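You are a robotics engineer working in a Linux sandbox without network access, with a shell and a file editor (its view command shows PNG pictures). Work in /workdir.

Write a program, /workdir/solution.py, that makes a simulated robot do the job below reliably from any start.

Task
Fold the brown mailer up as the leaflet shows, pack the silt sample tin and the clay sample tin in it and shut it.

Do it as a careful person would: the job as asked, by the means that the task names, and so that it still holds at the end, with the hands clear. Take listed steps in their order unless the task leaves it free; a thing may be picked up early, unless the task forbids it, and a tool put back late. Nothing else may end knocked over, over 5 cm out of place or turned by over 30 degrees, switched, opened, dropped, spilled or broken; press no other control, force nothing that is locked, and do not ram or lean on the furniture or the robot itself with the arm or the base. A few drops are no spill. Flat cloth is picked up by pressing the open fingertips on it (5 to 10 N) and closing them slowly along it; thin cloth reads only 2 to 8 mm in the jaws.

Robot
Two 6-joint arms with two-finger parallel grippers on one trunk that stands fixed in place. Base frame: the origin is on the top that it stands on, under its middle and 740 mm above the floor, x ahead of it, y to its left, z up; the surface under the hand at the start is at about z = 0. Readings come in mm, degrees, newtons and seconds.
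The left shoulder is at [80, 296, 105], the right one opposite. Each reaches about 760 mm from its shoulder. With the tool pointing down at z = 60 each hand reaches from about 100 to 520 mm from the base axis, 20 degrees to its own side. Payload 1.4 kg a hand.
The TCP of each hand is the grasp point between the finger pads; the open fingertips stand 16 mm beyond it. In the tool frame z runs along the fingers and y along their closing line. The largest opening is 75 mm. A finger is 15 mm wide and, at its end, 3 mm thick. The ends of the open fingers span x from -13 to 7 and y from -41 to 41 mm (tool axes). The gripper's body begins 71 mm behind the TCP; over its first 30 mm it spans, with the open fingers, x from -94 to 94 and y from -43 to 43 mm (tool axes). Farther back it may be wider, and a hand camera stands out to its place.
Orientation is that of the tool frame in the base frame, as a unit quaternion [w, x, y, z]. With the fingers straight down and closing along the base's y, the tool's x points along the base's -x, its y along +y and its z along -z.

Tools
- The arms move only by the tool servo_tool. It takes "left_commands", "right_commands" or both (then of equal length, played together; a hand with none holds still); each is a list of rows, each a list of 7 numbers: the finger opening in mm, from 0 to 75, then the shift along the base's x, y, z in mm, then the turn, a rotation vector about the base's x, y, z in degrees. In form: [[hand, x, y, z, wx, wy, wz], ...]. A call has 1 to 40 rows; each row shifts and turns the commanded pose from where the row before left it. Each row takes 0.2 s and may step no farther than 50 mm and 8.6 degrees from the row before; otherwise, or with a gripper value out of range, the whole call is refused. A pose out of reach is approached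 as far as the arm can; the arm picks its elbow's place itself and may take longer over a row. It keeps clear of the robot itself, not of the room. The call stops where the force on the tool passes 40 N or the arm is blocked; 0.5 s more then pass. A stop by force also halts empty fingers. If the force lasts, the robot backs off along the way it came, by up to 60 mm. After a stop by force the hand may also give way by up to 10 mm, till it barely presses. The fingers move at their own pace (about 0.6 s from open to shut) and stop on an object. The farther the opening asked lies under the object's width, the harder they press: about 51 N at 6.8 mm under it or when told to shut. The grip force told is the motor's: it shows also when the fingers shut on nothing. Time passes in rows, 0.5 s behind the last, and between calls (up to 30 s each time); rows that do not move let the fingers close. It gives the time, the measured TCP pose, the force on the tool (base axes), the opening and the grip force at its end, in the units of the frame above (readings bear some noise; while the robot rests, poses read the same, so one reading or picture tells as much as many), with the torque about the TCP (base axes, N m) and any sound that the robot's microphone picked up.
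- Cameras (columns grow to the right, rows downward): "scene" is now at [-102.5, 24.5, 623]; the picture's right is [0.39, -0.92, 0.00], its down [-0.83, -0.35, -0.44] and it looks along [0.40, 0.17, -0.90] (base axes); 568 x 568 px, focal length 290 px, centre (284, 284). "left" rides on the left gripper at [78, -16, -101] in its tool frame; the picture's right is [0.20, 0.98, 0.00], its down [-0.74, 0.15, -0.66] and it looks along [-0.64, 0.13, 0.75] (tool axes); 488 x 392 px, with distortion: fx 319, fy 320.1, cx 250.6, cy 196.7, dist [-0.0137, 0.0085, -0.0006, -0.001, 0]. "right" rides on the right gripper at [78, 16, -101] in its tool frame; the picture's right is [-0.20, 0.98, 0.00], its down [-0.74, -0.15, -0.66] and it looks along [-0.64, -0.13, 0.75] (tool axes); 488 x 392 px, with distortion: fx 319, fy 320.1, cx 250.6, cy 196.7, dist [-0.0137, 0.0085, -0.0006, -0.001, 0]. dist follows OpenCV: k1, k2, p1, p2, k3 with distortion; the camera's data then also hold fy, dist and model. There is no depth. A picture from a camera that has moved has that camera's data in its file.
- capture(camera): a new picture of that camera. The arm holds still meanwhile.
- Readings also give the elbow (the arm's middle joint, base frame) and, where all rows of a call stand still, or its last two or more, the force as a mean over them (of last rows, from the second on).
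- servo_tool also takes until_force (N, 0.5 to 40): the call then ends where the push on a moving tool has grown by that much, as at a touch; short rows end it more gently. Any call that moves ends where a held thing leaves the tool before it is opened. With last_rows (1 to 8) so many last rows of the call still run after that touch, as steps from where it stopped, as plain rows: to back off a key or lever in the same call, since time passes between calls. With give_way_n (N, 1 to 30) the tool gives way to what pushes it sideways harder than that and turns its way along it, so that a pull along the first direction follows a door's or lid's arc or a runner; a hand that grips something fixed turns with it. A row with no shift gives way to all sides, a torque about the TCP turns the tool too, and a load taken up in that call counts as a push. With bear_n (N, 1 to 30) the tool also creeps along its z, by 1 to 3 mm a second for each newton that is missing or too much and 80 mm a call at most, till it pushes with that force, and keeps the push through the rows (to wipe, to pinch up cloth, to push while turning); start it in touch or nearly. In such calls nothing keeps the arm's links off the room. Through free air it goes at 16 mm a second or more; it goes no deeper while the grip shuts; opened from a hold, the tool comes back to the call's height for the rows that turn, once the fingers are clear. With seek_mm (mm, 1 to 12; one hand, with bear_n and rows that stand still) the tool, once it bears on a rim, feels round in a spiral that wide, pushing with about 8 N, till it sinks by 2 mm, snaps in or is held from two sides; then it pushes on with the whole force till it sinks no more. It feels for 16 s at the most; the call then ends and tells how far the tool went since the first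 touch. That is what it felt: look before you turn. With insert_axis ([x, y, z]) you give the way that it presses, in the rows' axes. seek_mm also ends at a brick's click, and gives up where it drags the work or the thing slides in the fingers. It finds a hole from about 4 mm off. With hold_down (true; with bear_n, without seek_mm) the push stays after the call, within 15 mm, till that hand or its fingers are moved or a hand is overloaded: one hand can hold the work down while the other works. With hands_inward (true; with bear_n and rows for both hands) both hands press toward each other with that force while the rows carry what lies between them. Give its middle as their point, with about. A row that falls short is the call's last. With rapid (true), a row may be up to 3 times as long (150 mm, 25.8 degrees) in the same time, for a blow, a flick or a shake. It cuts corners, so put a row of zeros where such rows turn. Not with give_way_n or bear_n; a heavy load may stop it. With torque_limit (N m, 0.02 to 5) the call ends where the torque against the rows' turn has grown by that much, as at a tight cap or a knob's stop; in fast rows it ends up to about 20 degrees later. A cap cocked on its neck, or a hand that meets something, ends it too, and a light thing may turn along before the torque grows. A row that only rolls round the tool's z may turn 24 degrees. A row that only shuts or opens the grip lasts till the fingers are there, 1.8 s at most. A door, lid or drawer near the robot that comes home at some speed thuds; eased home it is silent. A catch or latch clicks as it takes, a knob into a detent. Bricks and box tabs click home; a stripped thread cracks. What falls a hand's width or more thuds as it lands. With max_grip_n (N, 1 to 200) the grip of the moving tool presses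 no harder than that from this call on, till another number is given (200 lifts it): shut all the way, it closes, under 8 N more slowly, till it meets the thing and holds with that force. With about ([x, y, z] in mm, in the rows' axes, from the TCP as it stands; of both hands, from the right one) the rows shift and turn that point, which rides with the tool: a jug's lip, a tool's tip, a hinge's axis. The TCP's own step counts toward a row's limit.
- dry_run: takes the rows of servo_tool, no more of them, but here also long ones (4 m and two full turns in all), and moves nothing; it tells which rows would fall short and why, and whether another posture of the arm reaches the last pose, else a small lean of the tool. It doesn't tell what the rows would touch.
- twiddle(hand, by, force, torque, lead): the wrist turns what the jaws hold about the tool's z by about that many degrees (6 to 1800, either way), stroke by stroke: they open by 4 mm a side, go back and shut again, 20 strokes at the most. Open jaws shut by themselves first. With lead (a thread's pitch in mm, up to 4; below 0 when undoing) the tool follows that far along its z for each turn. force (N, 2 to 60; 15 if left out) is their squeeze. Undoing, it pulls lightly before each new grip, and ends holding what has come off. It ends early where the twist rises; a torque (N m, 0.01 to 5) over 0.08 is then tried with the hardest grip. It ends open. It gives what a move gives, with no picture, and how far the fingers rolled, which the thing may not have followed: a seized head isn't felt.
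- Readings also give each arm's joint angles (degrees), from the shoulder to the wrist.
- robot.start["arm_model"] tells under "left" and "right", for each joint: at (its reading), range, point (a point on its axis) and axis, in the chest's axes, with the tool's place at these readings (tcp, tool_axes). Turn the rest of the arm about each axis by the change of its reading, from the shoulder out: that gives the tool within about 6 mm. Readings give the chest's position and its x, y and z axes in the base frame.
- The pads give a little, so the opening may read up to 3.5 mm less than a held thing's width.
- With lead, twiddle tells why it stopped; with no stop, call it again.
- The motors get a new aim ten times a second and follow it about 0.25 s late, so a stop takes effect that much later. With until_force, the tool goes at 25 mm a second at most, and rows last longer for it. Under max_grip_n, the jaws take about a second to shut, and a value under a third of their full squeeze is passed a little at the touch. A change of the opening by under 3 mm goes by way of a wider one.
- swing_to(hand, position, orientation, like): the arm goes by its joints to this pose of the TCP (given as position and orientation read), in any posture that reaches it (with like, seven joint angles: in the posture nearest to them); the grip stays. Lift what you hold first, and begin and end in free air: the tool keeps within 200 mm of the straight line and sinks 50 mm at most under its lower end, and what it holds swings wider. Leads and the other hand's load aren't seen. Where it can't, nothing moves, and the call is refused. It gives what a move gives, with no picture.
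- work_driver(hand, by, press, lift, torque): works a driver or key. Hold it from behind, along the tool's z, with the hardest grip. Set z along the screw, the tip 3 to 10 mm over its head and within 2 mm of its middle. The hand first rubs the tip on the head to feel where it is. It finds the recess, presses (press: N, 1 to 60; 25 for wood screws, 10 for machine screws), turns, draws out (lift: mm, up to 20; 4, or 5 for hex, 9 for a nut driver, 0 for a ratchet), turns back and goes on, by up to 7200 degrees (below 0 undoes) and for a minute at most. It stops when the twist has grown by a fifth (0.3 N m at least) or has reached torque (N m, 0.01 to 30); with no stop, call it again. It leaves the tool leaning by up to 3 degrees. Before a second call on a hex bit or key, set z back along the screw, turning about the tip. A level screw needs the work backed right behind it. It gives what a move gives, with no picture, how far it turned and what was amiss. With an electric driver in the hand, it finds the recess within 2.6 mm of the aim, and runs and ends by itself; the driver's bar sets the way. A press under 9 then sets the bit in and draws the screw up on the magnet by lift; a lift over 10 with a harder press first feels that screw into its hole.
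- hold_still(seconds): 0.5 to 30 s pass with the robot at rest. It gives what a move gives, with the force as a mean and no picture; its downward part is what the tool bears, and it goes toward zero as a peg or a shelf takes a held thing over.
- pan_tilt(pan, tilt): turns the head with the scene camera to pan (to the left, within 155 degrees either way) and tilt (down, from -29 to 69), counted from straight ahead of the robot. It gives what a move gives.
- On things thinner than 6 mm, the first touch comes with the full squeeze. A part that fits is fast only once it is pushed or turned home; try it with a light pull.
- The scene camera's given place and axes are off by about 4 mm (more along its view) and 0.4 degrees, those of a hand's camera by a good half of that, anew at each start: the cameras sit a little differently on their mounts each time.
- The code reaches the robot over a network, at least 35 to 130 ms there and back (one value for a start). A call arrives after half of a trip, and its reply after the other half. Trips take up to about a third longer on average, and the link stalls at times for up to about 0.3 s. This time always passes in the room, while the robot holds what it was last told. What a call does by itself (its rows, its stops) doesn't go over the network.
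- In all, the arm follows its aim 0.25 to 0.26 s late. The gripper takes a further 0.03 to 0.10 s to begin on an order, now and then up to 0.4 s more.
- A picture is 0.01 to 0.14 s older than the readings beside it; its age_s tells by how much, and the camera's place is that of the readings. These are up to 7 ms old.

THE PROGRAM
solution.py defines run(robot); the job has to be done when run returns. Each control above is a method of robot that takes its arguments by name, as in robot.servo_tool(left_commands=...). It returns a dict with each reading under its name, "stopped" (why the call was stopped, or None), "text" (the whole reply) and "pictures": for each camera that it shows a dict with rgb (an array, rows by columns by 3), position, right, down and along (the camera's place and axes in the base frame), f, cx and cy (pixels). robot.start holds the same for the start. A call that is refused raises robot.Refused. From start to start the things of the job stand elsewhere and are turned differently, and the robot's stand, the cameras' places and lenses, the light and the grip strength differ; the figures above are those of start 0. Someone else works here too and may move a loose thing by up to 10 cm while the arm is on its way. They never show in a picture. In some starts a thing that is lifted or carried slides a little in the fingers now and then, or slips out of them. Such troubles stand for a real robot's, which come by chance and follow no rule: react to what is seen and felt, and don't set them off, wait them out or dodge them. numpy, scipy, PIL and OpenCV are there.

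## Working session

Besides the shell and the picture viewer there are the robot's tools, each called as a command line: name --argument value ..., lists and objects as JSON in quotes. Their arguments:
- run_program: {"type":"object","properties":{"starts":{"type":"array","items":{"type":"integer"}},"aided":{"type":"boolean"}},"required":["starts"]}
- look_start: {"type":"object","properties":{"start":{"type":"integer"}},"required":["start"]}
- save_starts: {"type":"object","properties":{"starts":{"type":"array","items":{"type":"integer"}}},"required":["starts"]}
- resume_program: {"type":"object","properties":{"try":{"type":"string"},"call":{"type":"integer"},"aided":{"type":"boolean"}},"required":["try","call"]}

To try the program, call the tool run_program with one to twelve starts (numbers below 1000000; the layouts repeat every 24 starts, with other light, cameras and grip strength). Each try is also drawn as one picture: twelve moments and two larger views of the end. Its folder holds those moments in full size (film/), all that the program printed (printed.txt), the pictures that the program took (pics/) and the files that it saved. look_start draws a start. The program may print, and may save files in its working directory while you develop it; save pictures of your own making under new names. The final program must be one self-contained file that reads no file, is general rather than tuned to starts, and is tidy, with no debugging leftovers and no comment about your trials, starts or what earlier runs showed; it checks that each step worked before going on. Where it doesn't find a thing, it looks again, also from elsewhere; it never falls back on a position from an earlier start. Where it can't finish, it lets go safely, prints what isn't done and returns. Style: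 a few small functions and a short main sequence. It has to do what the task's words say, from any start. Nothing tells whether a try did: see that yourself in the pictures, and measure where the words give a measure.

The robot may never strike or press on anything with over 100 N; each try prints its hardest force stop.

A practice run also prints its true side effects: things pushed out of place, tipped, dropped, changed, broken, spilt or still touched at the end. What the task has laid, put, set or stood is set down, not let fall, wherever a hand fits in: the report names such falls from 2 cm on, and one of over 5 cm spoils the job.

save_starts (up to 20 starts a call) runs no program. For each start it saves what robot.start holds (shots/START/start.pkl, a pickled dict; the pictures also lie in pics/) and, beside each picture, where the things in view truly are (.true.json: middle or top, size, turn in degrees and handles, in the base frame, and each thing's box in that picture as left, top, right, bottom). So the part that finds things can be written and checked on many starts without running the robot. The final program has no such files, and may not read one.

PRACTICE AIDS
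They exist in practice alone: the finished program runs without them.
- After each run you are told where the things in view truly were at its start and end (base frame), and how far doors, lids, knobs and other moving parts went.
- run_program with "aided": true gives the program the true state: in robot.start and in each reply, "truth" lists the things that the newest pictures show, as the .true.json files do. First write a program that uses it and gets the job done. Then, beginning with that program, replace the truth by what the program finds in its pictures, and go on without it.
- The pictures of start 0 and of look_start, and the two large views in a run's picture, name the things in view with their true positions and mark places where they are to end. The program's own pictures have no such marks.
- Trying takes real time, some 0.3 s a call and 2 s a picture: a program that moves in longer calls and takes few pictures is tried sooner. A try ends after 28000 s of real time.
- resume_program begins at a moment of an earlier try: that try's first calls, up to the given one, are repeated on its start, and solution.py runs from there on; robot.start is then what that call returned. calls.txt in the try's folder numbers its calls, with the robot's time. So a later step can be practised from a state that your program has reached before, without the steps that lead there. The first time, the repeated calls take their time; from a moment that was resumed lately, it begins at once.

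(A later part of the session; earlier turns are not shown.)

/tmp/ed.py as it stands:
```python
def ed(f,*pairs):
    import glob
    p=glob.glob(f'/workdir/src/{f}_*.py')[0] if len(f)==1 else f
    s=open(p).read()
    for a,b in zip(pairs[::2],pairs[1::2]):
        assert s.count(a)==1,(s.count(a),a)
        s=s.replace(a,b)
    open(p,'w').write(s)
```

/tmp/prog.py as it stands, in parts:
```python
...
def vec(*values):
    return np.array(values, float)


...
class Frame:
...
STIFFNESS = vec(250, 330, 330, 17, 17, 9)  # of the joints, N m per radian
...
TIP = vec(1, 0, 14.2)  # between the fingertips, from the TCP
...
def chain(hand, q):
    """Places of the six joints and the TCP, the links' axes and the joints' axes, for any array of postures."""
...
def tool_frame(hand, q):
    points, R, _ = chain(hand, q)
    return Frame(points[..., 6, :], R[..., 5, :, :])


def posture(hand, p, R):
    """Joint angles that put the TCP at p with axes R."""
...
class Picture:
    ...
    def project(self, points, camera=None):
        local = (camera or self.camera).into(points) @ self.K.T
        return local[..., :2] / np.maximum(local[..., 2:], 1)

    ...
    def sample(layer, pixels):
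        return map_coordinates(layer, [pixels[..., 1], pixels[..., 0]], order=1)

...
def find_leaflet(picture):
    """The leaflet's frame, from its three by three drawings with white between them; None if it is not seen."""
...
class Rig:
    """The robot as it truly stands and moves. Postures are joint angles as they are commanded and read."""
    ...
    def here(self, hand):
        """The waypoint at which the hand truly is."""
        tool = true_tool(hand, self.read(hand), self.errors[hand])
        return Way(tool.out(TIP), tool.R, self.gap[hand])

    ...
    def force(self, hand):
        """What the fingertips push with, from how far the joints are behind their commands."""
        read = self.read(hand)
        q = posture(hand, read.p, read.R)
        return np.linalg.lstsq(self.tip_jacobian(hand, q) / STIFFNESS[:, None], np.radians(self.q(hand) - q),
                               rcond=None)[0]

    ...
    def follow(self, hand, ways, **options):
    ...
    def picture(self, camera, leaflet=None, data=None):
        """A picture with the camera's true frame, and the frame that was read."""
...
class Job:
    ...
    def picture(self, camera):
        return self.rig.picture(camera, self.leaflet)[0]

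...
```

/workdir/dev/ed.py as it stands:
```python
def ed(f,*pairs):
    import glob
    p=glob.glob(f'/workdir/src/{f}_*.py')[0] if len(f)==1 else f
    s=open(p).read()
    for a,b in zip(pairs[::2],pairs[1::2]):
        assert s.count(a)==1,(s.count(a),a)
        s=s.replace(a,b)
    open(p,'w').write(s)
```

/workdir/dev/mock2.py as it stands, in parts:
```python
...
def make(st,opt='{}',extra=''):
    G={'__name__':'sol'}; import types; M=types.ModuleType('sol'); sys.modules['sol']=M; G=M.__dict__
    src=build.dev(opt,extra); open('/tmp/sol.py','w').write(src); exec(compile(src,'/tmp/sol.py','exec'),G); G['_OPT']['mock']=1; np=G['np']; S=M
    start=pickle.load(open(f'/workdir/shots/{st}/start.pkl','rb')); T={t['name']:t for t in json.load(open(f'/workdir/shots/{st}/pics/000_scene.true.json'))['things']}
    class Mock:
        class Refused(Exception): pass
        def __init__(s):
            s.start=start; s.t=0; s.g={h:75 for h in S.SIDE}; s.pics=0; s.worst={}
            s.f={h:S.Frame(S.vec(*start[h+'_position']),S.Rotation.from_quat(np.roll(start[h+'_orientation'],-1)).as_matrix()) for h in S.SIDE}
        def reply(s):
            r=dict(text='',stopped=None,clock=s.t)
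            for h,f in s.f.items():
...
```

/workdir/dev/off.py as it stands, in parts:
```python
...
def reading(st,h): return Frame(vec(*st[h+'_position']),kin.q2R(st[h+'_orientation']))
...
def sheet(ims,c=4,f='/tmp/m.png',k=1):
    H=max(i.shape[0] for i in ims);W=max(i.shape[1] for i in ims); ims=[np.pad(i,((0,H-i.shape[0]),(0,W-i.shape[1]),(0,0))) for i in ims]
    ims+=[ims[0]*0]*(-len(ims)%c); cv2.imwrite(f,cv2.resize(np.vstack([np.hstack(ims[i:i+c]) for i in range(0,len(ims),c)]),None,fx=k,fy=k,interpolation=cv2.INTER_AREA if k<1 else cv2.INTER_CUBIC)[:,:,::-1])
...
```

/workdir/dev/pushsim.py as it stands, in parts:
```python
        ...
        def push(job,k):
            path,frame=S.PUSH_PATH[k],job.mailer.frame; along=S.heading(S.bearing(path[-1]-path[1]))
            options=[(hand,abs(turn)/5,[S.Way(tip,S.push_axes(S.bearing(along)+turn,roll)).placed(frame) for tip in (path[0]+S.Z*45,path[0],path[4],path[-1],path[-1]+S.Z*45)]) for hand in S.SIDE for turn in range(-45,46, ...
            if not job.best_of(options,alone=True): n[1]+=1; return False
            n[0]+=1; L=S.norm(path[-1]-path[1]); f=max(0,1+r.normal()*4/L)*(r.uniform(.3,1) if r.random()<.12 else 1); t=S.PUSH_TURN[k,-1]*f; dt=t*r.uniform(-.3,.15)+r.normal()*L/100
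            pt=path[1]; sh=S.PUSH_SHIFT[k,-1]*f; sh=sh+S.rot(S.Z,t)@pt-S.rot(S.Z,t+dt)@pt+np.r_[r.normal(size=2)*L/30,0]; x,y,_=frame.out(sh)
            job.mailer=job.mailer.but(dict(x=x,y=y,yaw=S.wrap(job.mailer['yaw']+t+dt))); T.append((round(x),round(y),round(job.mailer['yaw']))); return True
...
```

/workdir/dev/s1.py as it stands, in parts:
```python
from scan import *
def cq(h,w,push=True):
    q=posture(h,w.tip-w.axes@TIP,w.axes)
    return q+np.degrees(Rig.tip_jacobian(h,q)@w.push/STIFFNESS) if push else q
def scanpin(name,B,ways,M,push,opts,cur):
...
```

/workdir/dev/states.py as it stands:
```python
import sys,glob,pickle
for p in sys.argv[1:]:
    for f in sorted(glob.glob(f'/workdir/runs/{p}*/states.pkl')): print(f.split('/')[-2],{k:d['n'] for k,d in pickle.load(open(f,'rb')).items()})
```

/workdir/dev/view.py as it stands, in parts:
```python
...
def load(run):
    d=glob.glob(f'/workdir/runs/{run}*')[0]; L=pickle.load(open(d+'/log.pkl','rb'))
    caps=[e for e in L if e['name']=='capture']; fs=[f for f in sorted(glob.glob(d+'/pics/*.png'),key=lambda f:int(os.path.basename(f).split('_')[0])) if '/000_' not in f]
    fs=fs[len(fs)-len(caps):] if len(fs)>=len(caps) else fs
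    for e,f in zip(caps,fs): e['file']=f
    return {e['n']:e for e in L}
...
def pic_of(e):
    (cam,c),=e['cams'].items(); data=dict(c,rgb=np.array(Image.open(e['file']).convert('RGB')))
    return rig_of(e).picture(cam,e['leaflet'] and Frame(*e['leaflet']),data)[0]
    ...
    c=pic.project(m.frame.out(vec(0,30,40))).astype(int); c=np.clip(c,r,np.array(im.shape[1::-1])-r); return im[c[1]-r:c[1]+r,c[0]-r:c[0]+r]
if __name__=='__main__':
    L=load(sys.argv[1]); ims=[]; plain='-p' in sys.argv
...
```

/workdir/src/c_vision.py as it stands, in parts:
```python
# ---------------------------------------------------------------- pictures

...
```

```bash
cd /workdir/dev; python3 states.py 079; grep -n "look" ../runs/079_start18/trace.txt | sed -n '30,75p' | cut -c1-110; grep -c . ../runs/079_start14/trace.txt; grep -A40 "== 8" ../runs/079_start14/trace.txt | cut -c1-200 | head -70
```

```text
079_start0 {0: 0, 1: 8, 2: 61, 3: 72, 4: 98, 5: 151}
079_start1 {0: 0, 1: 8, 2: 61, 3: 75, 4: 169, 5: 222, 6: 256, 7: 298, 8: 328, 9: 367, 10: 400}
079_start14 {0: 0, 1: 8, 2: 61, 3: 72, 4: 90, 5: 140, 6: 179, 7: 268, 8: 299, 9: 369}
079_start18 {0: 0, 1: 8, 2: 61, 3: 83, 4: 93, 5: 146, 6: 182, 7: 223, 8: 277, 9: 316, 10: 349, 11: 380, 12: 413, 13: 439, 14: 465, 15: 482, 16: 493}
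079_start2 {0: 0, 1: 8, 2: 61, 3: 117, 4: 143, 5: 196, 6: 230, 7: 286, 8: 315, 9: 354, 10: 387, 11: 416, 12: 447, 13: 473, 14: 496, 15: 513, 16: 524}
079_start3 {0: 0, 1: 8, 2: 61}
079_start4 {0: 0, 1: 8, 2: 62}
079_start6 {0: 0, 1: 8, 2: 61, 3: 72, 4: 100, 5: 153, 6: 189, 7: 231, 8: 262, 9: 301, 10: 334, 11: 397, 12: 463, 13: 510, 14: 551, 15: 578, 16: 601}
78:250   look 0.89 err [ 5.7 -0.7  0.2] back 48  approach<take_hold<raise_back<persist
81:253   look 0.95 err [ 5.4 -1.  -0.2] back 48  carry<raise_back<persist
82:257   look 0.98 err [ 5.7 -1.2 -0.1] back 48  raise_back<persist
83:260   look 0.97 err [ 5.7 -1.3 -0.2] back 48  approach<pin_down<raise_back<persist
86:267   look 0.97 err [ 5.7 -0.4 -0.1] back 48  approach<play_stroke<raise_back<persist
88:277   look 0.98 err [ 5.9 -0.3 -0.3] back 91  raise_back<persist
91:280   look 0.93 err [ 5.9 -0.9 -0.3] back 91  approach<take_hold<fold_ears<persist
94:283   look 0.98 err [ 6.  -0.8  0.1] back 91  carry<fold_ears<persist
95:286   look 0.99 err [ 5.9 -0.6  0.1] back 91  approach<play_stroke<fold_ears<persist
97:290   look 0.98 err [ 6.1 -0.8  0.1] back 91  approach<play_stroke<fold_ears<persist
99:296   look 0.99 err [ 6.2 -1.3  0.2] back 74  approach<play_stroke<fold_ears<persist
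101:300   look 0.97 err [ 6.  -1.3  0.1] back 74  straighten<fold_ears<persist
102:303   look 0.98 err [ 6.  -1.6  0.2] back 74  approach<play_stroke<straighten<fold_ear
104:305   look 0.95 err [ 6.1 -1.5  0.2] back 92  straighten<fold_ears<persist
105:308   look 0.96 err [ 6.1 -1.4  0.2] back 92  approach<play_stroke<fold_ears<persist
109:319   look 0.95 err [ 5.8 -0.3 -0.3] back 92  approach<take_hold<fold_ears<persist
112:322   look 0.99 err [ 5.9 -0.2 -0.2] back 92  carry<fold_ears<persist
113:325   look 0.99 err [ 5.7 -0.1 -0.3] back 92  approach<play_stroke<fold_ears<persist
115:329   look 0.99 err [ 5.8 -0.1 -0.3] back 92  approach<play_stroke<fold_ears<persist
117:335   look 0.99 err [ 6.   0.2 -0.3] back 74  approach<play_stroke<fold_ears<persist
119:339   look 0.99 err [ 5.8 -0.8 -0.3] back 72  straighten<fold_ears<persist
120:342   look 0.98 err [ 5.8 -0.5 -0.2] back 72  approach<play_stroke<straighten<fold_ear
122:344   look 0.99 err [ 5.7 -0.6 -0.3] back 91  straighten<fold_ears<persist
125:352   look 0.95 err [ 5.4 -0.3 -0.2] back 91  approach<take_hold<lock_side<persist
128:355   look 0.99 err [5.1 0.8 0.5] back 91  carry<lock_side<persist
130:362   look 0.99 err [ 5.4 -0.6 -0.2] back 91  approach<lock_side<persist
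131:365   look 1.00 err [ 5.8 -1.7 -0.2] back 91  approach<take_hold<lock_side<persist
134:370   look 1.00 err [ 6.1 -1.3  0.3] back 91  approach<play_stroke<lock_side<persist
140:383   look 0.99 err [ 5.6 -0.2 -0.5] back 91  approach<take_hold<lock_side<persist
143:386   look 0.96 err [ 5.6 -0.4 -0.4] back 91  carry<lock_side<persist
145:393   look 0.98 err [ 6.6 -0.8  0.5] back 91  approach<lock_side<persist
146:396   look 0.98 err [ 6.2  0.8 -0.1] back 91  approach<take_hold<lock_side<persist
149:401   look 1.00 err [ 7.3 -0.2  0.1] back 91  approach<play_stroke<lock_side<persist
158:422   look 0.97 err [ 5.7 -1.  -0.4] back 91  approach<pack_tin<pack_tins<persist
163:435   look 0.97 err [ 6.  -0.7 -0.7] back 91  approach<pack_tin<pack_tins<persist
168:442   look 0.98 err [ 5.7 -1.  -0.4] back 91  approach<take_hold<fold_lid<persist
171:445   look 0.98 err [ 6.5 -1.4  0.5] back 91  carry<fold_lid<persist
172:448   look 0.98 err [ 6.4 -1.6  0.6] back 91  approach<play_stroke<fold_lid<persist
174:454   look 0.97 err [ 5.9 -1.4  1.2] back 91  approach<play_stroke<fold_lid<persist
175:457   look 0.98 err [ 5.8 -1.5  1.3] back 91  approach<play_stroke<fold_lid<persist
179:468   look 0.98 err [ 6.1 -0.2  0.1] back 91  approach<take_hold<fold_lid<persist
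182:471   look 0.98 err [6.9 0.8 0. ] back 91  carry<fold_lid<persist
183:474   look 0.98 err [ 6.7  0.7 -0.1] back 91  approach<play_stroke<fold_lid<persist
187:485   look 0.96 err [6.4 0.2 0.3] back 91  approach<play_stroke<shut_lid<persist
190:493   look 0.93 err [ 5.5 -0.5  0. ] back 91 {'lid': 90} shut_lid<persist
157
299 == 8 folding the right ears
302   look 0.84 err [-3.4  1.3  0.1] back 97  approach<take_hold<fold_ears<persist
303  stroke take_hold<fold_ears<persist l [-39.6 -54.4  26.7] F[-2.1 -0.4  5. ] g2.4 front=90 back=94 lfea=-40 lbea=-37 rfea=-40 rbea=-37 rwi=24 @165,9,-90
304  stroke carry<fold_ears<persist l [-43.3 -55.1  25.6] F[-0.9  0.1 -8.7] g2.4 front=90 back=94 lfea=-40 lbea=-37 rfea=-40 rbea=-37 rwi=25 @171,16,-90
305   look 0.95 err [-3.4  1.3  0.3] back 97  carry<fold_ears<persist
308   look 0.94 err [-3.4  1.2  0.3] back 97  approach<play_stroke<fold_ears<persist
309  stroke play_stroke<fold_ears<persist r [143.2  32.   53.5] F[-0.4  0.6  0.2] g0.0 front=90 back=91 lfea=-40 lbea=-37 rfea=-40 rbea=47 rwi=25 @171,16,-90
312   look 0.97 err [-3.8  1.2  0.2] back 97  approach<play_stroke<fold_ears<persist
315  stroke play_stroke<fold_ears<persist r [123.1  17.5  60.9] F[ -8.8   7.7 -14.8] g0.0 front=90 back=80 lfea=-40 lbea=-37 rfea=-40 rbea=94 rwi=25 @171,16,-90
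318   look 0.98 err [-3.6  0.8  0.2] back 74  approach<play_stroke<fold_ears<persist
319    ! stroke<play_stroke<fold_ears<persist ['stopped in row 16 (right hand): the force on the tool passed its limit at 43 N (the readings are from after the stop); the commanded pose is now the mea
319 TROUBLE Trouble('stopped in row 16 (right hand): the force on the tool passed its limit at 43 N (the readings are from after the stop); the commanded pose is now the measured one') ['fold_ears:169
330   look 0.93 err [-3.2  1.5  0.4] back 74  approach<take_hold<fold_ears<persist
333   look 0.96 err [-3.2  1.5  0.3] back 74  approach<take_hold<fold_ears<persist
334  stroke take_hold<fold_ears<persist l [-41.3 -55.1  27.7] F[ 1.2  0.1 -1.8] g2.4 front=90 back=80 lfea=-40 lbea=-35 rfea=-32 rbea=94 rwi=25 @182,22,-88
335  stroke carry<fold_ears<persist l [-44.3 -54.4  25.6] F[-0.2 -0.  -9.5] g2.4 front=90 back=80 lfea=-40 lbea=-35 rfea=-32 rbea=94 rwi=25 @173,16,-90
336   look 0.96 err [-2.9  0.8  0.5] back 74  carry<fold_ears<persist
339   look 0.97 err [-2.9  0.8  0.5] back 74  approach<play_stroke<fold_ears<persist
340  stroke play_stroke<fold_ears<persist r [142.2  33.8  53.8] F[0.9 0.5 1.1] g0.0 front=90 back=80 lfea=-40 lbea=-35 rfea=-32 rbea=94 rwi=25 @173,16,-90
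343   look 0.93 err [-3.   0.3  0.5] back 74  approach<play_stroke<fold_ears<persist
346  stroke play_stroke<fold_ears<persist r [121.7  19.2  61.4] F[-2.7  2.3 -4.8] g0.0 front=90 back=80 lfea=-40 lbea=-35 rfea=-32 rbea=96 rwi=25 @173,16,-90
349   look 0.96 err [-2.8  0.2  0.4] back 74  approach<play_stroke<fold_ears<persist
352  stroke play_stroke<fold_ears<persist r [125.6 -21.5  68.9] F[-2.  -0.1 -2.5] g0.0 front=90 back=80 lfea=-40 lbea=-35 rfea=93 rbea=96 rwi=25 @173,15,-90
353   look 0.97 err [-3.   1.5  0.3] back 81  straighten<fold_ears<persist
356   look 0.97 err [-3.1  1.1  0.4] back 81  approach<play_stroke<straighten<fold_ear
357  stroke play_stroke<straighten<fold_ea r [159.3  91.7 203.2] F[-0.9 -0.4 -0.4] g0.0 front=90 back=92 lfea=-40 lbea=-35 rfea=93 rbea=96 rwi=25 @173,15,-90
358   look 0.99 err [-3.2  1.1  0.4] back 94  straighten<fold_ears<persist
361   look 0.99 err [-3.2  1.   0.3] back 94  approach<play_stroke<fold_ears<persist
364  stroke play_stroke<fold_ears<persist r [136.7  57.  159.5] F[-0.1 -0.   0. ] g24.1 front=90 back=90 lfea=-40 lbea=-35 rfea=93 rbea=96 rwi=-5 @174,15,-89
369 == done 8 clock 668 cpu 5 front=90 back=90 lfea=-40 lbea=-35 rfea=93 rbea=96 rwi=-5 @174,15,-89
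369 == 9 folding the left ears
372   look 0.92 err [-3.5  1.2 -0.2] back 94  approach<take_hold<fold_ears<persist
373  stroke take_hold<fold_ears<persist r [ 39.7 -57.2  30.9] F[ -5.6   0.6 -10.8] g2.4 front=90 back=90 lfea=-40 lbea=-35 rfea=93 rbea=96 rwi=-5 @171,15,-90
374  stroke carry<fold_ears<persist r [ 40.1 -55.3  27.8] F[ -0.1   0.6 -11.7] g2.4 front=90 back=90 lfea=-40 lbea=-35 rfea=93 rbea=96 rwi=-5 @171,-14,-90
375   look 0.91 err [-3.5  2.1  0. ] back 94  carry<fold_ears<persist
378   look 0.90 err [-3.4  1.7  0.1] back 94  approach<play_stroke<fold_ears<persist
380  stroke play_stroke<fold_ears<persist l [-141.9   33.6   53. ] F[-5.   1.1  4.7] g0.0 front=90 back=91 lfea=-40 lbea=49 rfea=93 rbea=96 rwi=-5 @171,-13,-90
383   look 0.97 err [-3.2  0.5  0.1] back 94  approach<play_stroke<fold_ears<persist
386  stroke play_stroke<fold_ears<persist l [-122.8   21.6   60.2] F[-4.2 -4.9  7.4] g0.0 front=90 back=92 lfea=-40 lbea=49 rfea=93 rbea=96 rwi=-5 @178,-25,-94
389   look 0.91 err [-3.8  0.9  0.2] back 74  approach<play_stroke<fold_ears<persist
392   look 0.89 err [-3.8  1.1  0.2] back 74  approach<play_stroke<fold_ears<persist
```

```bash
cd /workdir/dev; python3 view.py 079_start18 -p 277 286 290 300 319 352 422 442 468 && cp /tmp/m.png /tmp/m1.png
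```

```text
(no output)
```

View /tmp/m1.png

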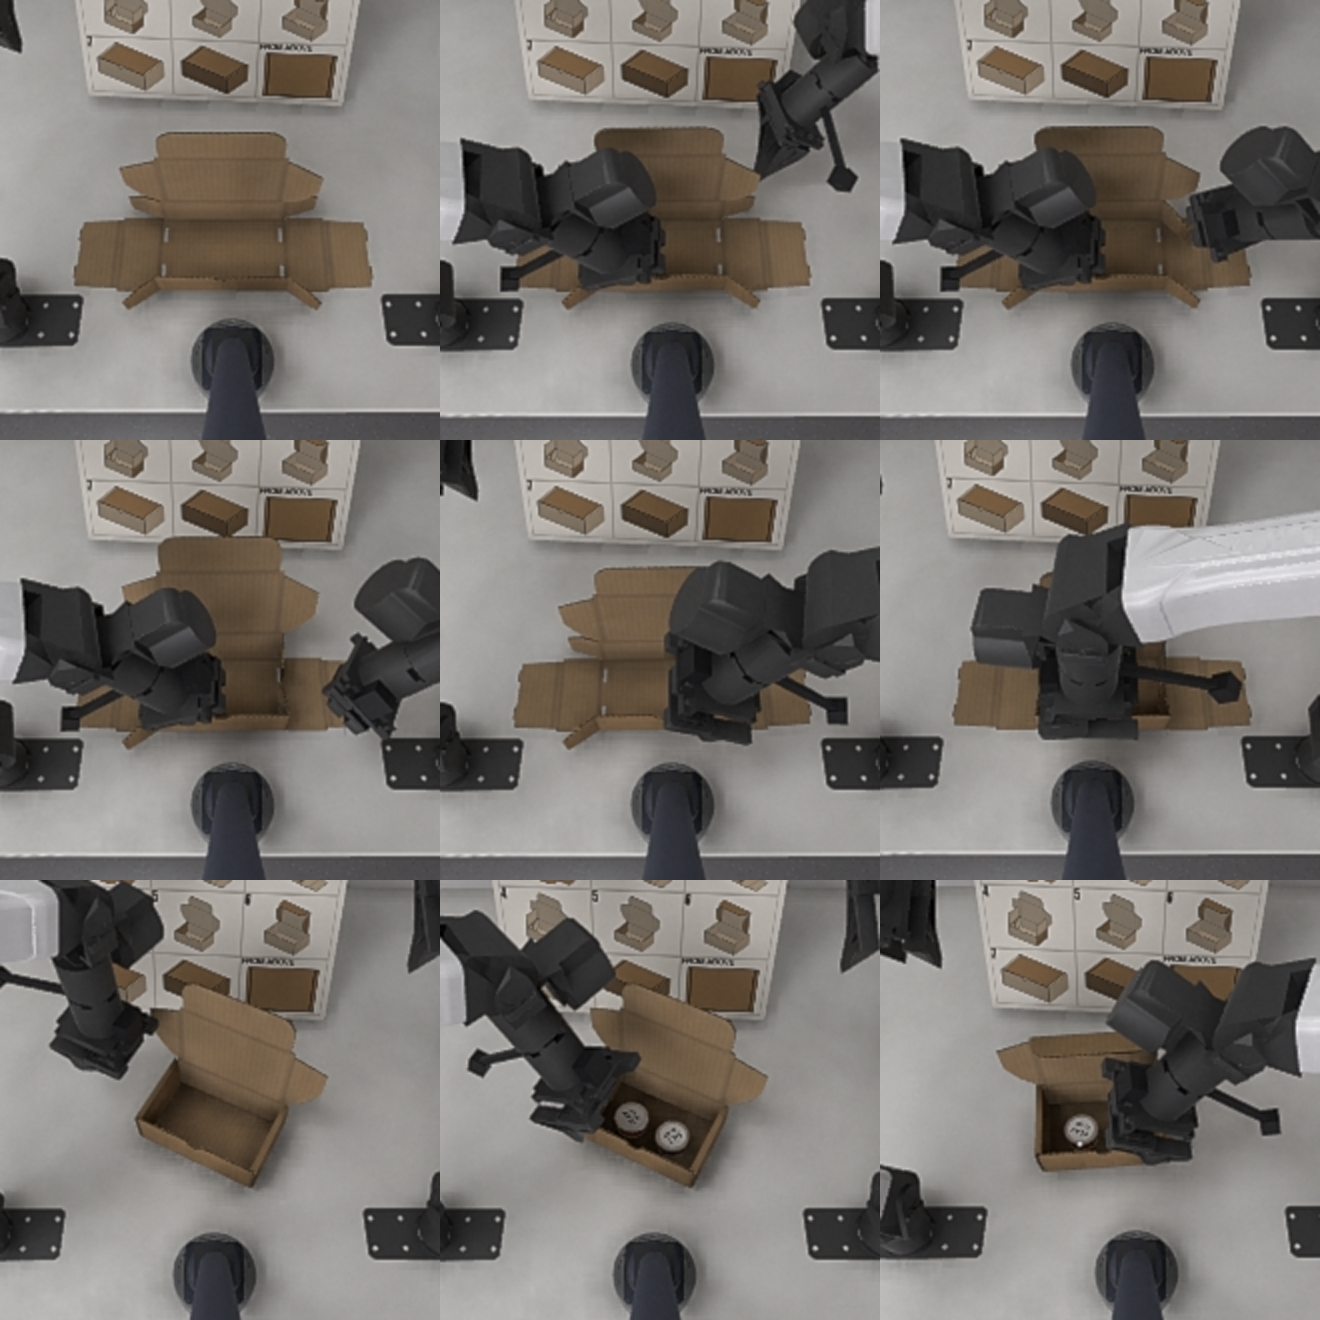

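```bash
cd /workdir/dev; for s in 18 2 6 1; do echo "#### $s"; sed -n '/== 10/,/== 12/p' ../runs/079_start$s/trace.txt | grep -v "look" | sed 's/front=.*rbea=[0-9]*//; s/<lock_side<persis[t]*//' | cut -c1-230; done
```

```text
#### 18
349 == 10 locking the right side
353  stroke take_hold r [ 25.9 -57.7  29.3] F[ 0.8  0.6 -3.4] g2.3  rwi=-6 @154,-14,-91
354  stroke carry r [ 22.9 -58.4  28.4] F[ 1.8  1.2 -8.9] g2.3  rwi=-6 @213,1,-63
358  stroke lock_side<persist r [ 24.8 -55.9  28.7] F[ 0.8 -0.3 -6.7] g2.3  rwi=-6 rwa=32 @211,2,-62
366  stroke take_hold l [-38.6 -52.9  29.3] F[ 1.6 -0.1 -3.2] g2.5  rwi=-6 rwa=32 @209,3,-62
367  stroke lock_side<persist l [-40.1 -52.3  28.1] F[  0.6  -0.2 -15.9] g2.5  rwi=-6 rwa=32 @209,3,-62
372    ! stroke<play_stroke ['stopped in row 27 (right hand): the held thing left the tool; the commanded pose is now the measured one']
373    ! stroke<play_stroke ['heard: click, click']
373  stroke play_stroke r [ 82.8 -26.   74.4] F[ 0.2 -0.4  0.8] g29.5  rwi=-6 rwa=90 rri=81 rli=98 @208,2,-62
380 == done 10 clock 715 cpu 10  rwi=-6 rwa=90 rri=81 rli=98 @208,2,-62
380 == 11 locking the left side
384  stroke take_hold l [-25.7 -54.4  28.6] F[-0.   0.2 -1. ] g2.3  rwi=-6 rwa=90 rri=81 rli=98 @206,1,-62
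385  stroke carry l [-23.9 -54.6  28.2] F[-0.9  0.6 -7.1] g2.3  rwi=-6 rwa=90 rri=81 rli=98 @216,-2,-117
389  stroke lock_side<persist l [-24.8 -54.2  28.6] F[-0.3 -0.1 -5.3] g2.3  rwi=-6 rwa=90 rri=81 rli=98 @215,-3,-118
397  stroke take_hold r [ 40.6 -53.8  27.8] F[0.  0.1 0.1] g2.3  rwi=-6 rwa=90 rri=81 rli=98 @212,-1,-118
398  stroke lock_side<persist r [ 42.2 -54.1  26. ] F[  1.4   0.2 -11.1] g2.3  rwi=-6 rwa=90 rri=81 rli=98 @212,-1,-118
403    ! stroke<play_stroke ['stopped in row 17 (left hand): the held thing left the tool; the commanded pose is now the measured one']
404    ! stroke<play_stroke ['stopped in row 9 (left hand): the held thing left the tool; the commanded pose is now the measured one']
405    ! stroke<play_stroke ['heard: click, click', 'stopped in row 17 (left hand): the held thing left the tool; the commanded pose is now the measured one']
406  stroke play_stroke l [-81.2 -25.2  75.5] F[-1.   0.2 -0.5] g29.5  rwi=-6 rwa=90 rri=81 rli=98 @211,2,-117
413 == done 11 clock 790 cpu 5  rwi=-6 rwa=90 rri=81 rli=98 @212,2,-117
413 == 12 packing the tins
#### 2
387 == 10 locking the right side
391  stroke take_hold r [ 26.9 -60.3  28.7] F[ 0.2  0.4 -1.3] g2.2  rwi=-6 @155,-12,-91
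392  stroke carry r [ 23.1 -61.1  28.2] F[ 1.6  0.8 -9.7] g2.2  rwi=-6 @218,1,-63
396  stroke lock_side<persist r [ 25.6 -56.5  28.4] F[ 0.3 -1.1 -7.1] g2.2  rwi=-6 rwa=32 @215,2,-63
404  stroke take_hold l [-40.  -57.8  27.7] F[-0.6 -0.1  1.6] g2.4  rwi=-6 rwa=32 @211,0,-62
405  stroke lock_side<persist l [-41.8 -57.7  26.2] F[ -1.8   0.  -10.8] g2.4  rwi=-6 rwa=32 @211,0,-62
410    ! stroke<play_stroke ['heard: click, click']
411  stroke play_stroke r [ 82.6 -32.   74.3] F[-0.6  2.5 -4.8] g29.5  rwi=-6 rwa=90 rri=80 rli=99 @210,-1,-63
416 == done 10 clock 766 cpu 9  rwi=-6 rwa=90 rri=80 rli=99 @210,-2,-63
416 == 11 locking the left side
420  stroke take_hold l [-26.2 -58.9  29.8] F[-0.1  0.6 -3. ] g2.4  rwi=-6 rwa=90 rri=80 rli=99 @205,-5,-63
421  stroke carry l [-21.  -57.9  29.2] F[ -2.6   1.6 -14. ] g2.4  rwi=-6 rwa=90 rri=80 rli=99 @220,-2,-117
425  stroke lock_side<persist l [-25.  -55.7  29.6] F[-0.7  0.4 -9.2] g2.6  rwi=-6 rwa=90 rri=80 rli=99 @218,-4,-117
433  stroke take_hold r [ 44.  -59.4  28.1] F[-0.7 -0.  -2.2] g2.4  rwi=-6 rwa=90 rri=80 rli=99 @211,-1,-118
434  stroke lock_side<persist r [ 45.2 -58.1  26.7] F[ -0.4   0.1 -14.9] g2.4  rwi=-6 rwa=90 rri=80 rli=99 @211,0,-118
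439    ! stroke<play_stroke ['stopped in row 30 (left hand): the held thing left the tool; the commanded pose is now the measured one']
440    ! stroke<play_stroke ['heard: click, click']
440  stroke play_stroke l [-83.2 -26.4  74.2] F[-0.6 -0.6  1.2] g29.7  rwi=-6 rwa=90 rri=80 rli=99 @213,4,-116
447 == done 11 clock 842 cpu 3  rwi=-6 rwa=90 rri=80 rli=99 @213,4,-116
447 == 12 packing the tins
#### 6
334 == 10 locking the right side
338  stroke take_hold r [ 23.1 -55.7  29.9] F[ 0.4  0.6 -6.1] g2.4  rwi=-7 @173,-15,-92
339  stroke carry r [ 20.3 -53.   29.6] F[  1.2   1.4 -12.2] g2.4  rwi=-7 @226,4,-62
341     way [ 28.8 -54.   35.4] r [ 26.8 -52.8  36.3] F[ -0.8   0.4 -10.1] g2.4  rwi=-7 rwa=6 @227,3,-62 tilt6
342     way [ 33.5 -54.   42.3] r [ 32.3 -52.7  43.6] F[ -1.2   0.4 -10. ] g2.4  rwi=-7 rwa=13 @228,2,-63 tilt13
343     way [ 39.  -54.   48.5] r [ 37.5 -52.5  49.8] F[-2.1  0.5 -9.7] g2.4  rwi=-7 rwa=20 @229,-1,-62 tilt19
344     way [ 45.1 -54.   54.1] r [ 43.9 -52.8  55.4] F[-2.5  0.4 -9. ] g2.4  rwi=-7 rwa=27 @231,-5,-62 tilt26
345     way [ 51.9 -54.   58.9] r [ 50.8 -52.8  60.5] F[-3.2  0.5 -9.1] g2.4  rwi=-7 rwa=34 @234,-10,-63 tilt33
346     way [ 59.3 -54.   62.8] r [ 57.9 -53.2  65. ] F[-3.3  0.5 -9.1] g2.4  rwi=-7 rwa=41 @237,-15,-63 tilt40
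347     way [ 67.  -54.   65.9] r [ 65.2 -53.2  68. ] F[-2.2  0.8 -6.2] g2.4  rwi=-7 rwa=47 @240,-22,-63 tilt47
348     way [ 75.1 -54.   67.9] r [ 73.7 -53.2  70.3] F[-1.5  1.  -5.8] g2.4  rwi=-7 rwa=55 @244,-30,-63 tilt55
350     way [ 83.3 -54.   69. ] r [ 81.7 -53.7  71.8] F[ 0.8  1.2 -4.1] g2.4  rwi=-7 rwa=62 @248,-37,-63 tilt61
351     way [ 72.7 -54.   67.4] r [ 71.2 -53.3  70.3] F[-2.2  0.7 -7.4] g2.4  rwi=-7 rwa=53 @243,-27,-63 tilt53
352     way [ 62.5 -54.   64.2] r [ 60.  -53.3  66.4] F[-1.4  0.7 -6.3] g2.4  rwi=-7 rwa=47 @238,-18,-63 tilt44
353     way [ 53.  -54.   59.5] r [ 51.1 -53.3  61.4] F[-2.2  0.3 -8.4] g2.4  rwi=-7 rwa=39 @233,-10,-62 tilt35
354     way [ 44.2 -54.   53.4] r [ 42.1 -53.   54.9] F[-1.3  0.4 -8.3] g2.4  rwi=-7 rwa=34 @230,-3,-62 tilt26
355     way [ 36.5 -54.   45.9] r [ 34.3 -53.   47.7] F[-0.7  0.5 -9.2] g2.4  rwi=-7 rwa=32 @227,1,-62 tilt17
356     way [ 30.1 -54.   37.4] r [ 27.3 -52.6  38.5] F[-0.6  0.4 -9.2] g2.4  rwi=-7 rwa=32 @226,4,-62 tilt8
357     way [ 25. -54.  28.] r [ 21.9 -53.6  30.1] F[  0.8   0.9 -11.8] g2.4  rwi=-7 rwa=32 @225,5,-62
357  stroke lock_side<persist r [ 21.9 -53.6  30.1] F[  0.8   0.9 -11.8] g2.4  rwi=-7 rwa=32 @225,5,-62
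365  stroke take_hold l [-38.7 -54.1  29.4] F[ 1.8  0.1 -3.3] g2.5  rwi=-7 rwa=32 @224,4,-62
366  stroke lock_side<persist l [-40.8 -53.9  27.6] F[  0.3   0.4 -15. ] g2.5  rwi=-7 rwa=32 @224,4,-62
370     way [195.  -6.  28.] r [192.9  -4.6  30.1] F[-0.4  0.7 -2. ] g0.0  rwi=-7 rwa=32 @224,4,-62
371     way [170.  -6.  36.] r [168.8  -3.4  37.2] F[0.1 0.1 0.1] g0.0  rwi=-7 rwa=37 @224,4,-62
372     way [152.  -6.  55.] r [150.8   1.7  58.8] F[ 0.6 -2.8  1.8] g0.0  rwi=-7 rwa=49 rri=3 rli=2 @224,4,-62 tilt2
373     way [130.  -6.  68.] r [127.8   5.9  77.9] F[ 0.2 -3.5 -0.2] g0.0  rwi=-7 rwa=61 rri=6 rli=5 @224,3,-62 tilt2
374     way [116.5  -6.   73.3] r [113.   -1.3  77.5] F[ 0.1 -1.6  0.9] g13.9  rwi=-7 rwa=77 rri=5 rli=4 @224,3,-63 tilt2
375     way [105.5  -6.   78.4] r [101.   -4.   81.6] F[-1.2  0.5 -1.2] g27.8  rwi=-7 rwa=91 rri=4 rli=4 @224,3,-63 tilt2
376     way [94.8 -6.  79.3] r [97.5 -2.8 82.4] F[-4.8  2.3 -4.6] g41.5  rwi=-7 rwa=91 rri=19 rli=11 @224,3,-63
377     way [84. -6. 72.] r [80.5 -1.7 77. ] F[-1.9  3.7 -7.7] g41.7  rwi=-7 rwa=91 rri=51 rli=11 @224,3,-63
378     way [84. -6. 52.] r [78.3 -1.7 56.2] F[ 1.   1.6 -6.5] g41.9  rwi=-7 rwa=91 rri=89 rli=10 @224,3,-63
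379     way [82. -6. 36.] r [74.5 -2.8 40.1] F[ 1.2  3.3 -8.4] g41.9  rwi=-7 rwa=90 rri=98 rli=26 @224,3,-63
380     way [78. -0. 22.] r [71.7  1.6 25.4] F[ 0.9  5.3 -8.3] g39.8  rwi=-7 rwa=90 rri=98 rli=40 @224,3,-63
381     way [76.  0. 11.] r [71.5  4.  15.4] F[-0.   4.  -6.5] g38.0  rwi=-7 rwa=90 rri=98 rli=48 @224,3,-63
382     way [78. -0. 11.] r [76.   3.9 14.6] F[-0.5  2.9 -4.8] g26.9  rwi=-7 rwa=90 rri=98 rli=61 @224,3,-63
383    ! stroke<play_stroke ['stopped in row 3 (right hand): the held thing left the tool; the commanded pose is now the measured one']
384     way [80. -0. 14.] r [80.4  2.1 15.2] F[-0.1 -1.2  0.8] g21.2  rwi=-7 rwa=90 rri=79 rli=87 @224,2,-63
385     way [82.  0. 17.] r [82.8  1.1 16.7] F[-0.2 -3.3  4.7] g15.0  rwi=-7 rwa=90 rri=70 rli=105 @223,2,-63
386     way [84. -0. 22.] r [85.3 -0.8 19.8] F[-0.4 -4.3  7.3] g8.8  rwi=-7 rwa=90 rri=73 rli=107 @223,1,-63
387    ! stroke<play_stroke ['heard: click, click']
387     way [84. -0. 10.] r [85.8 -1.  10.9] F[-0.7  2.8 -4.9] g9.3  rwi=-7 rwa=90 rri=82 rli=99 @223,1,-63
388     way [84. -0. 14.] r [85.9 -0.3 11.5] F[ 0.4 -5.9  9.8] g8.5  rwi=-7 rwa=90 rri=82 rli=99 @224,1,-63
389     way [84. -0. 14.] r [86.5 -0.3 11. ] F[ 0.1 -7.  11.8] g30.5  rwi=-7 rwa=90 rri=82 rli=97 @224,1,-63
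390     way [ 84. -26.  75.] r [ 83.6 -26.8  73.7] F[ 0.5 -0.8  1.9] g30.5  rwi=-7 rwa=90 rri=82 rli=97 @224,1,-63
390  stroke play_stroke r [ 83.6 -26.8  73.7] F[ 0.5 -0.8  1.9] g30.5  rwi=-7 rwa=90 rri=82 rli=97 @224,1,-63
397 == done 10 clock 724 cpu 4  rwi=-7 rwa=90 rri=82 rli=97 @224,1,-63
397 == 11 locking the left side
401  stroke take_hold l [-25.6 -54.9  28.6] F[-0.   0.1 -0.9] g2.3  rwi=-7 rwa=90 rri=82 rli=97 @221,0,-63
402  stroke carry l [-23.2 -56.2  28.7] F[ -1.4   1.2 -10.9] g2.3  rwi=-7 rwa=90 rri=82 rli=97 @223,1,-117
404     way [-28.8 -54.   35.4] l [-31.1 -53.   34.8] F[ 1.5 -0.8 -4.6] g2.3  rwi=-7 rwa=90 rri=82 rli=97 @223,2,-117 tilt6
405     way [-33.5 -54.   42.3] l [-36.2 -53.2  41.8] F[ 1.2 -0.7 -5.5] g2.3  rwi=-7 rwa=90 rri=82 rli=97 @224,3,-117 tilt13
406     way [-39.  -54.   48.5] l [-41.7 -52.9  48.1] F[ 1.4 -0.4 -5.6] g2.3  rwi=-7 rwa=90 rri=82 rli=97 @226,6,-117 tilt20
407     way [-45.1 -54.   54.1] l [-47.5 -53.1  53.1] F[ 1.6 -0.5 -4.3] g2.3  rwi=-7 rwa=90 rri=82 rli=97 @227,10,-117 tilt26
408     way [-51.9 -54.   58.9] l [-54.2 -53.2  57.9] F[ 1.1 -0.4 -4.6] g2.3  rwi=-7 rwa=90 rri=82 rli=97 @230,15,-117 tilt33
409     way [-59.3 -54.   62.8] l [-61.9 -53.3  61.8] F[ 1.6 -0.4 -5.9] g2.3  rwi=-7 rwa=90 rri=82 rli=97 @233,20,-117 tilt40
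410     way [-67.  -54.   65.9] l [-69.1 -53.1  64.5] F[ 1.5 -0.4 -4.7] g2.3  rwi=-7 rwa=90 rri=82 rli=97 @236,27,-117 tilt47
411     way [-75.1 -54.   67.9] l [-76.8 -53.9  66.2] F[ 0.3 -0.6 -3.9] g2.3  rwi=-7 rwa=90 rri=82 rli=97 @239,34,-117 tilt54
413     way [-83.3 -54.   69. ] l [-85.  -54.3  67.4] F[ 1.1 -0.1 -4.6] g2.3  rwi=-7 rwa=90 rri=82 rli=97 @243,42,-117 tilt61
414     way [-72.7 -54.   67.4] l [-74.4 -53.9  66.2] F[ 0.7 -0.3 -4.9] g2.3  rwi=-7 rwa=90 rri=82 rli=97 @238,32,-117 tilt52
415     way [-62.5 -54.   64.2] l [-64.6 -54.4  63.5] F[ 0.9 -0.5 -5.9] g2.3  rwi=-7 rwa=90 rri=82 rli=97 @234,24,-117 tilt44
416     way [-53.  -54.   59.5] l [-55.  -54.5  58.8] F[ 0.7 -0.6 -4.7] g2.3  rwi=-7 rwa=90 rri=82 rli=97 @229,16,-118 tilt35
417     way [-44.2 -54.   53.4] l [-46.  -54.5  52.6] F[ 0.3 -0.5 -3.7] g2.3  rwi=-7 rwa=90 rri=82 rli=97 @226,9,-117 tilt26
418     way [-36.5 -54.   45.9] l [-38.3 -53.9  45.3] F[ 0.8 -0.6 -3.8] g2.3  rwi=-7 rwa=90 rri=82 rli=97 @224,4,-117 tilt17
419     way [-30.1 -54.   37.4] l [-32.3 -53.6  37.4] F[ 0.7 -0.4 -4.1] g2.3  rwi=-7 rwa=90 rri=82 rli=97 @222,2,-117 tilt8
420     way [-25. -54.  28.] l [-26.6 -53.7  28.6] F[ 0.4 -0.4 -4.6] g2.4  rwi=-7 rwa=90 rri=82 rli=97 @222,1,-117
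420  stroke lock_side<persist l [-26.6 -53.7  28.6] F[ 0.4 -0.4 -4.6] g2.4  rwi=-7 rwa=90 rri=82 rli=97 @222,1,-117
428  stroke take_hold r [ 40.7 -55.5  29.6] F[-3.4  0.1 -6.3] g2.4  rwi=-7 rwa=90 rri=82 rli=97 @215,5,-118
429  stroke lock_side<persist r [ 42.4 -55.2  27.7] F[ -1.1   0.5 -16.7] g2.4  rwi=-7 rwa=90 rri=82 rli=97 @215,5,-118
433     way [-195.   -6.   28.] l [-194.4   -7.9   27.9] F[-0.3  0.2 -0.1] g0.0  rwi=-7 rwa=90 rri=82 rli=97 @215,5,-118
434     way [-170.   -6.   36.] l [-172.8   -4.4   34.6] F[ 0.5 -0.9  0.9] g0.0  rwi=-7 rwa=90 rri=82 rli=97 @215,5,-118
435     way [-152.   -6.   55.] l [-155.9    1.8   56.6] F[ 2.2 -2.2 -0.5] g0.0  rwi=-7 rwa=90 rri=82 rli=97 @215,5,-118
436     way [-130.   -6.   68.] l [-130.4    6.5   77.4] F[ 0.9 -4.1 -1.4] g0.0  rwi=-7 rwa=90 rri=82 rli=97 @215,5,-118
437     way [-116.5   -6.    73.3] l [-113.3   -4.8   75.6] F[ 0.4 -1.7  0.8] g13.9  rwi=-7 rwa=90 rri=82 rli=97 @215,5,-118
438     way [-105.5   -6.    78.4] l [-102.3   -5.9   79.8] F[ 1.8  0.3 -0.8] g27.8  rwi=-7 rwa=90 rri=82 rli=97 @215,5,-118
439     way [-94.8  -6.   79.3] l [-97.8  -5.   79.7] F[ 3.8 -0.6 -0.4] g41.6  rwi=-7 rwa=90 rri=82 rli=97 @215,5,-118
440     way [-84.  -6.  72.] l [-83.   -4.2  73.7] F[ 1.8 -0.  -2.4] g41.7  rwi=-7 rwa=90 rri=82 rli=97 @215,5,-118
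441     way [-84.  -6.  52.] l [-81.7  -4.   52.4] F[-0.6 -3.3  0.9] g41.8  rwi=-7 rwa=90 rri=82 rli=97 @215,5,-118
442     way [-82.  -6.  36.] l [-77.2  -3.2  38.7] F[-1.   1.3 -5.6] g42.0  rwi=-7 rwa=90 rri=82 rli=97 @215,5,-118
443     way [-78.  -0.  22.] l [-74.2   0.6  23.2] F[-1.   1.4 -2.9] g39.8  rwi=-7 rwa=90 rri=82 rli=97 @215,6,-118
444     way [-76.  -0.  11.] l [-71.1   2.4  13.9] F[-0.8  1.5 -3.9] g37.8  rwi=-7 rwa=90 rri=82 rli=97 @215,6,-118
445    ! stroke<play_stroke ['stopped in row 4 (left hand): the held thing left the tool; the commanded pose is now the measured one']
446     way [-78.  -0.  11.] l [-77.1   3.3  12.6] F[-0.3 -2.1  2.2] g26.9  rwi=-7 rwa=90 rri=82 rli=97 @215,6,-118
447    ! stroke<play_stroke ['stopped in row 3 (left hand): the held thing left the tool; the commanded pose is now the measured one']
448     way [-80.   0.  14.] l [-79.3   1.2  14. ] F[-0.6 -2.4  3.9] g21.4  rwi=-7 rwa=90 rri=82 rli=97 @214,6,-117
449    ! stroke<play_stroke ['stopped in row 3 (left hand): the held thing left the tool; the commanded pose is now the measured one']
450     way [-82.  -0.  17.] l [-83.5  -0.1  17.1] F[ 0.8  0.3 -0.8] g15.0  rwi=-7 rwa=90 rri=82 rli=97 @214,7,-117
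451     way [-84.   0.  22.] l [-86.1  -2.   18.4] F[ 0.2 -6.  10.2] g9.2  rwi=-7 rwa=90 rri=82 rli=97 @214,8,-116
452    ! stroke<play_stroke ['heard: click, click', 'stopped in row 9 (left hand): the held thing left the tool; the commanded pose is now the measured one']
453     way [-84.   0.  10.] l [-87.8  -0.4  11.2] F[ 1.5  3.3 -4.9] g9.5  rwi=-7 rwa=90 rri=82 rli=97 @214,9,-117
454     way [-84.   0.  14.] l [-87.2  -0.1  12.1] F[ 0.5 -4.4  8.1] g8.5  rwi=-7 rwa=90 rri=82 rli=97 @215,9,-117
455     way [-84.   0.  14.] l [-84.9  -0.   13.9] F[ 0.2 -0.5  0.7] g30.5  rwi=-7 rwa=90 rri=82 rli=97 @215,9,-117
456     way [-84. -26.  75.] l [-82.1 -25.3  75.2] F[-0.6  0.   0.1] g30.5  rwi=-7 rwa=90 rri=82 rli=97 @215,9,-117
456  stroke play_stroke l [-82.1 -25.3  75.2] F[-0.6  0.   0.1] g30.5  rwi=-7 rwa=90 rri=82 rli=97 @215,9,-117
463 == done 11 clock 828 cpu 10  rwi=-7 rwa=90 rri=82 rli=97 @215,9,-117
463 == 12 packing the tins
#### 1
400 == 10 locking the right side
404  stroke take_hold r [ 30.3 -57.5  28.8] F[-0.   0.5 -0.5] g2.3  rwi=-7 @165,-17,-89
405  stroke carry r [ 28.7 -59.8  28.4] F[ 0.2  0.5 -5.3] g2.3  rwi=-7 @224,-2,-62
409  stroke lock_side<persist r [ 32.5 -57.5  28.6] F[-1.2 -0.6 -2.5] g2.3  rwi=-7 rwa=32 @223,-6,-61
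417  stroke take_hold l [-40.7 -56.6  27.8] F[-0.2 -0.2  0.7] g2.3  rwi=-7 rwa=32 @221,-7,-60
418  stroke lock_side<persist l [-42.9 -56.4  25.6] F[-2.3  0.3 -9.6] g2.3  rwi=-7 rwa=32 @221,-7,-60
423    ! stroke<play_stroke ['stopped in row 21 (right hand): the held thing left the tool; the commanded pose is now the measured one']
424    ! stroke<play_stroke ['stopped in row 6 (right hand): the held thing left the tool; the commanded pose is now the measured one']
425    ! stroke<play_stroke ['stopped in row 12 (right hand): the held thing left the tool; the commanded pose is now the measured one']
426  stroke play_stroke r [ 83.4 -25.4  74.4] F[ 0.1 -1.7  2.2] g30.4  rwi=-7 rwa=52 rri=55 rli=63 @222,-10,-60
433 TROUBLE Trouble('the right side wall is not heard to lock') ['lock_side:1718']  rwi=-7 rwa=52 rri=55 rli=63 @222,-10,-60
437  stroke take_hold r [ 24.5 -55.3  28.4] F[ 0.3 -0.  -2. ] g2.3  rwi=-7 rwa=52 rri=55 rli=63 @220,-11,-60
438  stroke carry r [ 25.  -54.6  28.2] F[ 0.1  0.1 -5.2] g2.3  rwi=-7 rwa=52 rri=55 rli=63 @230,-1,-61
442  stroke lock_side<persist r [ 24.6 -54.9  28.5] F[ 0.2  0.4 -6. ] g2.3  rwi=-7 rwa=51 rri=55 rli=63 @229,-2,-61
450  stroke take_hold l [-40.5 -54.9  28.3] F[ 0.8  0.1 -1.4] g2.7  rwi=-7 rwa=51 rri=55 rli=63 @229,-2,-60
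451  stroke lock_side<persist l [-42.6 -55.2  26.1] F[ -0.8   0.2 -11.9] g2.7  rwi=-7 rwa=51 rri=55 rli=63 @229,-2,-60
457  stroke play_stroke r [ 83.4 -24.7  73.4] F[ 1.3 -4.   5.9] g30.4  rwi=-7 rwa=27 rri=72 rli=101 @229,-3,-61
462 TROUBLE Trouble('the right side wall is not heard to lock') ['lock_side:1718']  rwi=-7 rwa=27 rri=72 rli=101 @229,-3,-61
462 FAILED Trouble(Trouble('the right side wall is not heard to lock')) ['persist:1794']
```

```bash
cd /workdir/dev; python3 - <<'E'
from ed import ed
ed('d','''    @staticmethod
    def tip_jacobian(hand, q):
        points, R, axes = chain(hand, q)
        return np.cross(axes, points[6] + R[5] @ TIP - points[:6]) / 1000

''','','''        return tool_frame(hand, q + np.degrees(self.tip_jacobian(hand, q) @ way.push / STIFFNESS))
''','''        points, R, axes = chain(hand, q)
        torques = np.cross(axes, points[6] + R[5] @ TIP - points[:6]) @ way.push / 1000
        return tool_frame(hand, q + np.degrees(torques / STIFFNESS))
''','''        """What the fingertips push with, from how far the joints are behind their commands."""
        read = self.read(hand)
        q = posture(hand, read.p, read.R)
        return np.linalg.lstsq(self.tip_jacobian(hand, q) / STIFFNESS[:, None], np.radians(self.q(hand) - q),
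                               rcond=None)[0]
''','''        """What the fingertips push with."""
        return -vec(*self.reading[f'{hand}_wrist_force'])
''','''        along = way.axes[:, 2]
        for depth in (4.5, 7.5, 10.5, 13.5):''','''        along, idle = way.axes[:, 2], self.force(hand)
        for depth in (3, 5.5, 8, 10.5, 13):''','''            push = self.force(hand) @ along
            if push > 6:
                high = self.here(hand).tip[2] - way.tip[2] - .06 * push * along[2]''','''            push = (self.force(hand) - idle) @ along
            if push > 4:
                high = self.here(hand).tip[2] - way.tip[2] + .05 * push''','''        for _ in range(3):
            self.follow(hand, [way])
            missing = self.force(hand)[2] - way.push[2]
            if missing < 3:
                return
            way = replace(way, tip=np.r_[self.here(hand).tip[:2], way.tip[2] - missing / 3])''','''        for _ in range(5):
            self.follow(hand, [way])
            missing = self.force(hand)[2] - way.push[2]
            if missing < 3:
                return
            way = replace(way, tip=np.r_[self.here(hand).tip[:2], way.tip[2] - missing / 4])''')
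E
sed -i 's/Rig.tip_jacobian(h,q)/tipjac(h,q)/; s/^from scan import \*/from scan import *\ndef tipjac(h,q):\n    p,R,a=chain(h,q); return np.cross(a,p[6]+R[5]@TIP-p[:6])\/1000/' s1.py
cat > tinset.py <<'E'
from view import *
def dataset(starts=range(24),runs=[f'079_start{s}' for s in (18,0,14,2,6,1,3,4)],every=17):
    for st in starts:
        s=pickle.load(open(f'/workdir/shots/{st}/start.pkl','rb')); rb=type('R',(),dict(start=s)); r=Rig(rb)
        T={}
        for c in('scene','left','right'): T.update({t['name']:t for t in json.load(open(f'/workdir/shots/{st}/pics/000_{c}.true.json'))['things']})
        tins=[vec(*t['centre'][:2],0) for k,t in T.items() if 'tin' in k.split()]; leaf=find_leaflet(r.picture('scene',data=s['pictures']['scene'])[0])
        for c in('scene','left','right'): yield (f's{st}{c[0]}',r.picture(c,leaf,s['pictures'][c])[0],tins,leaf)
    for run in runs:
        L=load(run)
        for n,e in L.items():
            if e['name']=='capture' and ('tin' in e['where'] or 'pick' in e['where'] or 'survey' in e['where'] or n%every==0) and 'pack_tin' not in e['where'][:22]:
                yield (f'{run[9:]}/{n}{list(e["cams"])[0][0]}',pic_of(e),[vec(*t['centre'][:2],0) for k,t in e['known'].items() if 'tin' in k.split()],e['leaflet'] and Frame(*e['leaflet']))
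def top(pic,t,r=45,k=1):
    g=np.arange(-r,r,k); G=t+np.dstack([*np.meshgrid(g,g),np.full((len(g),)*2,23)]); px=pic.project(G)
    return np.dstack([pic.sample(pic.rgb[...,c],px) for c in range(3)]),pic.sample(pic.clear,px)
if __name__=='__main__':
    ims=[]
    for name,pic,tins,_ in dataset():
        for t in tins:
            im,cl=top(pic,t)
            if cl[25:65,25:65].mean()>.6: im=np.clip(im*190,0,255).astype(np.uint8).copy(); cv2.putText(im,name,(1,10),0,.35,(255,0,0)); ims.append(im)
    print(len(ims)); sheet([ims[int(k)] for k in np.linspace(0,len(ims)-1,126)],14)
E
time python3 tinset.py
```

```text
274
real	0m43.313s
user	0m42.730s
sys	0m0.825s
```

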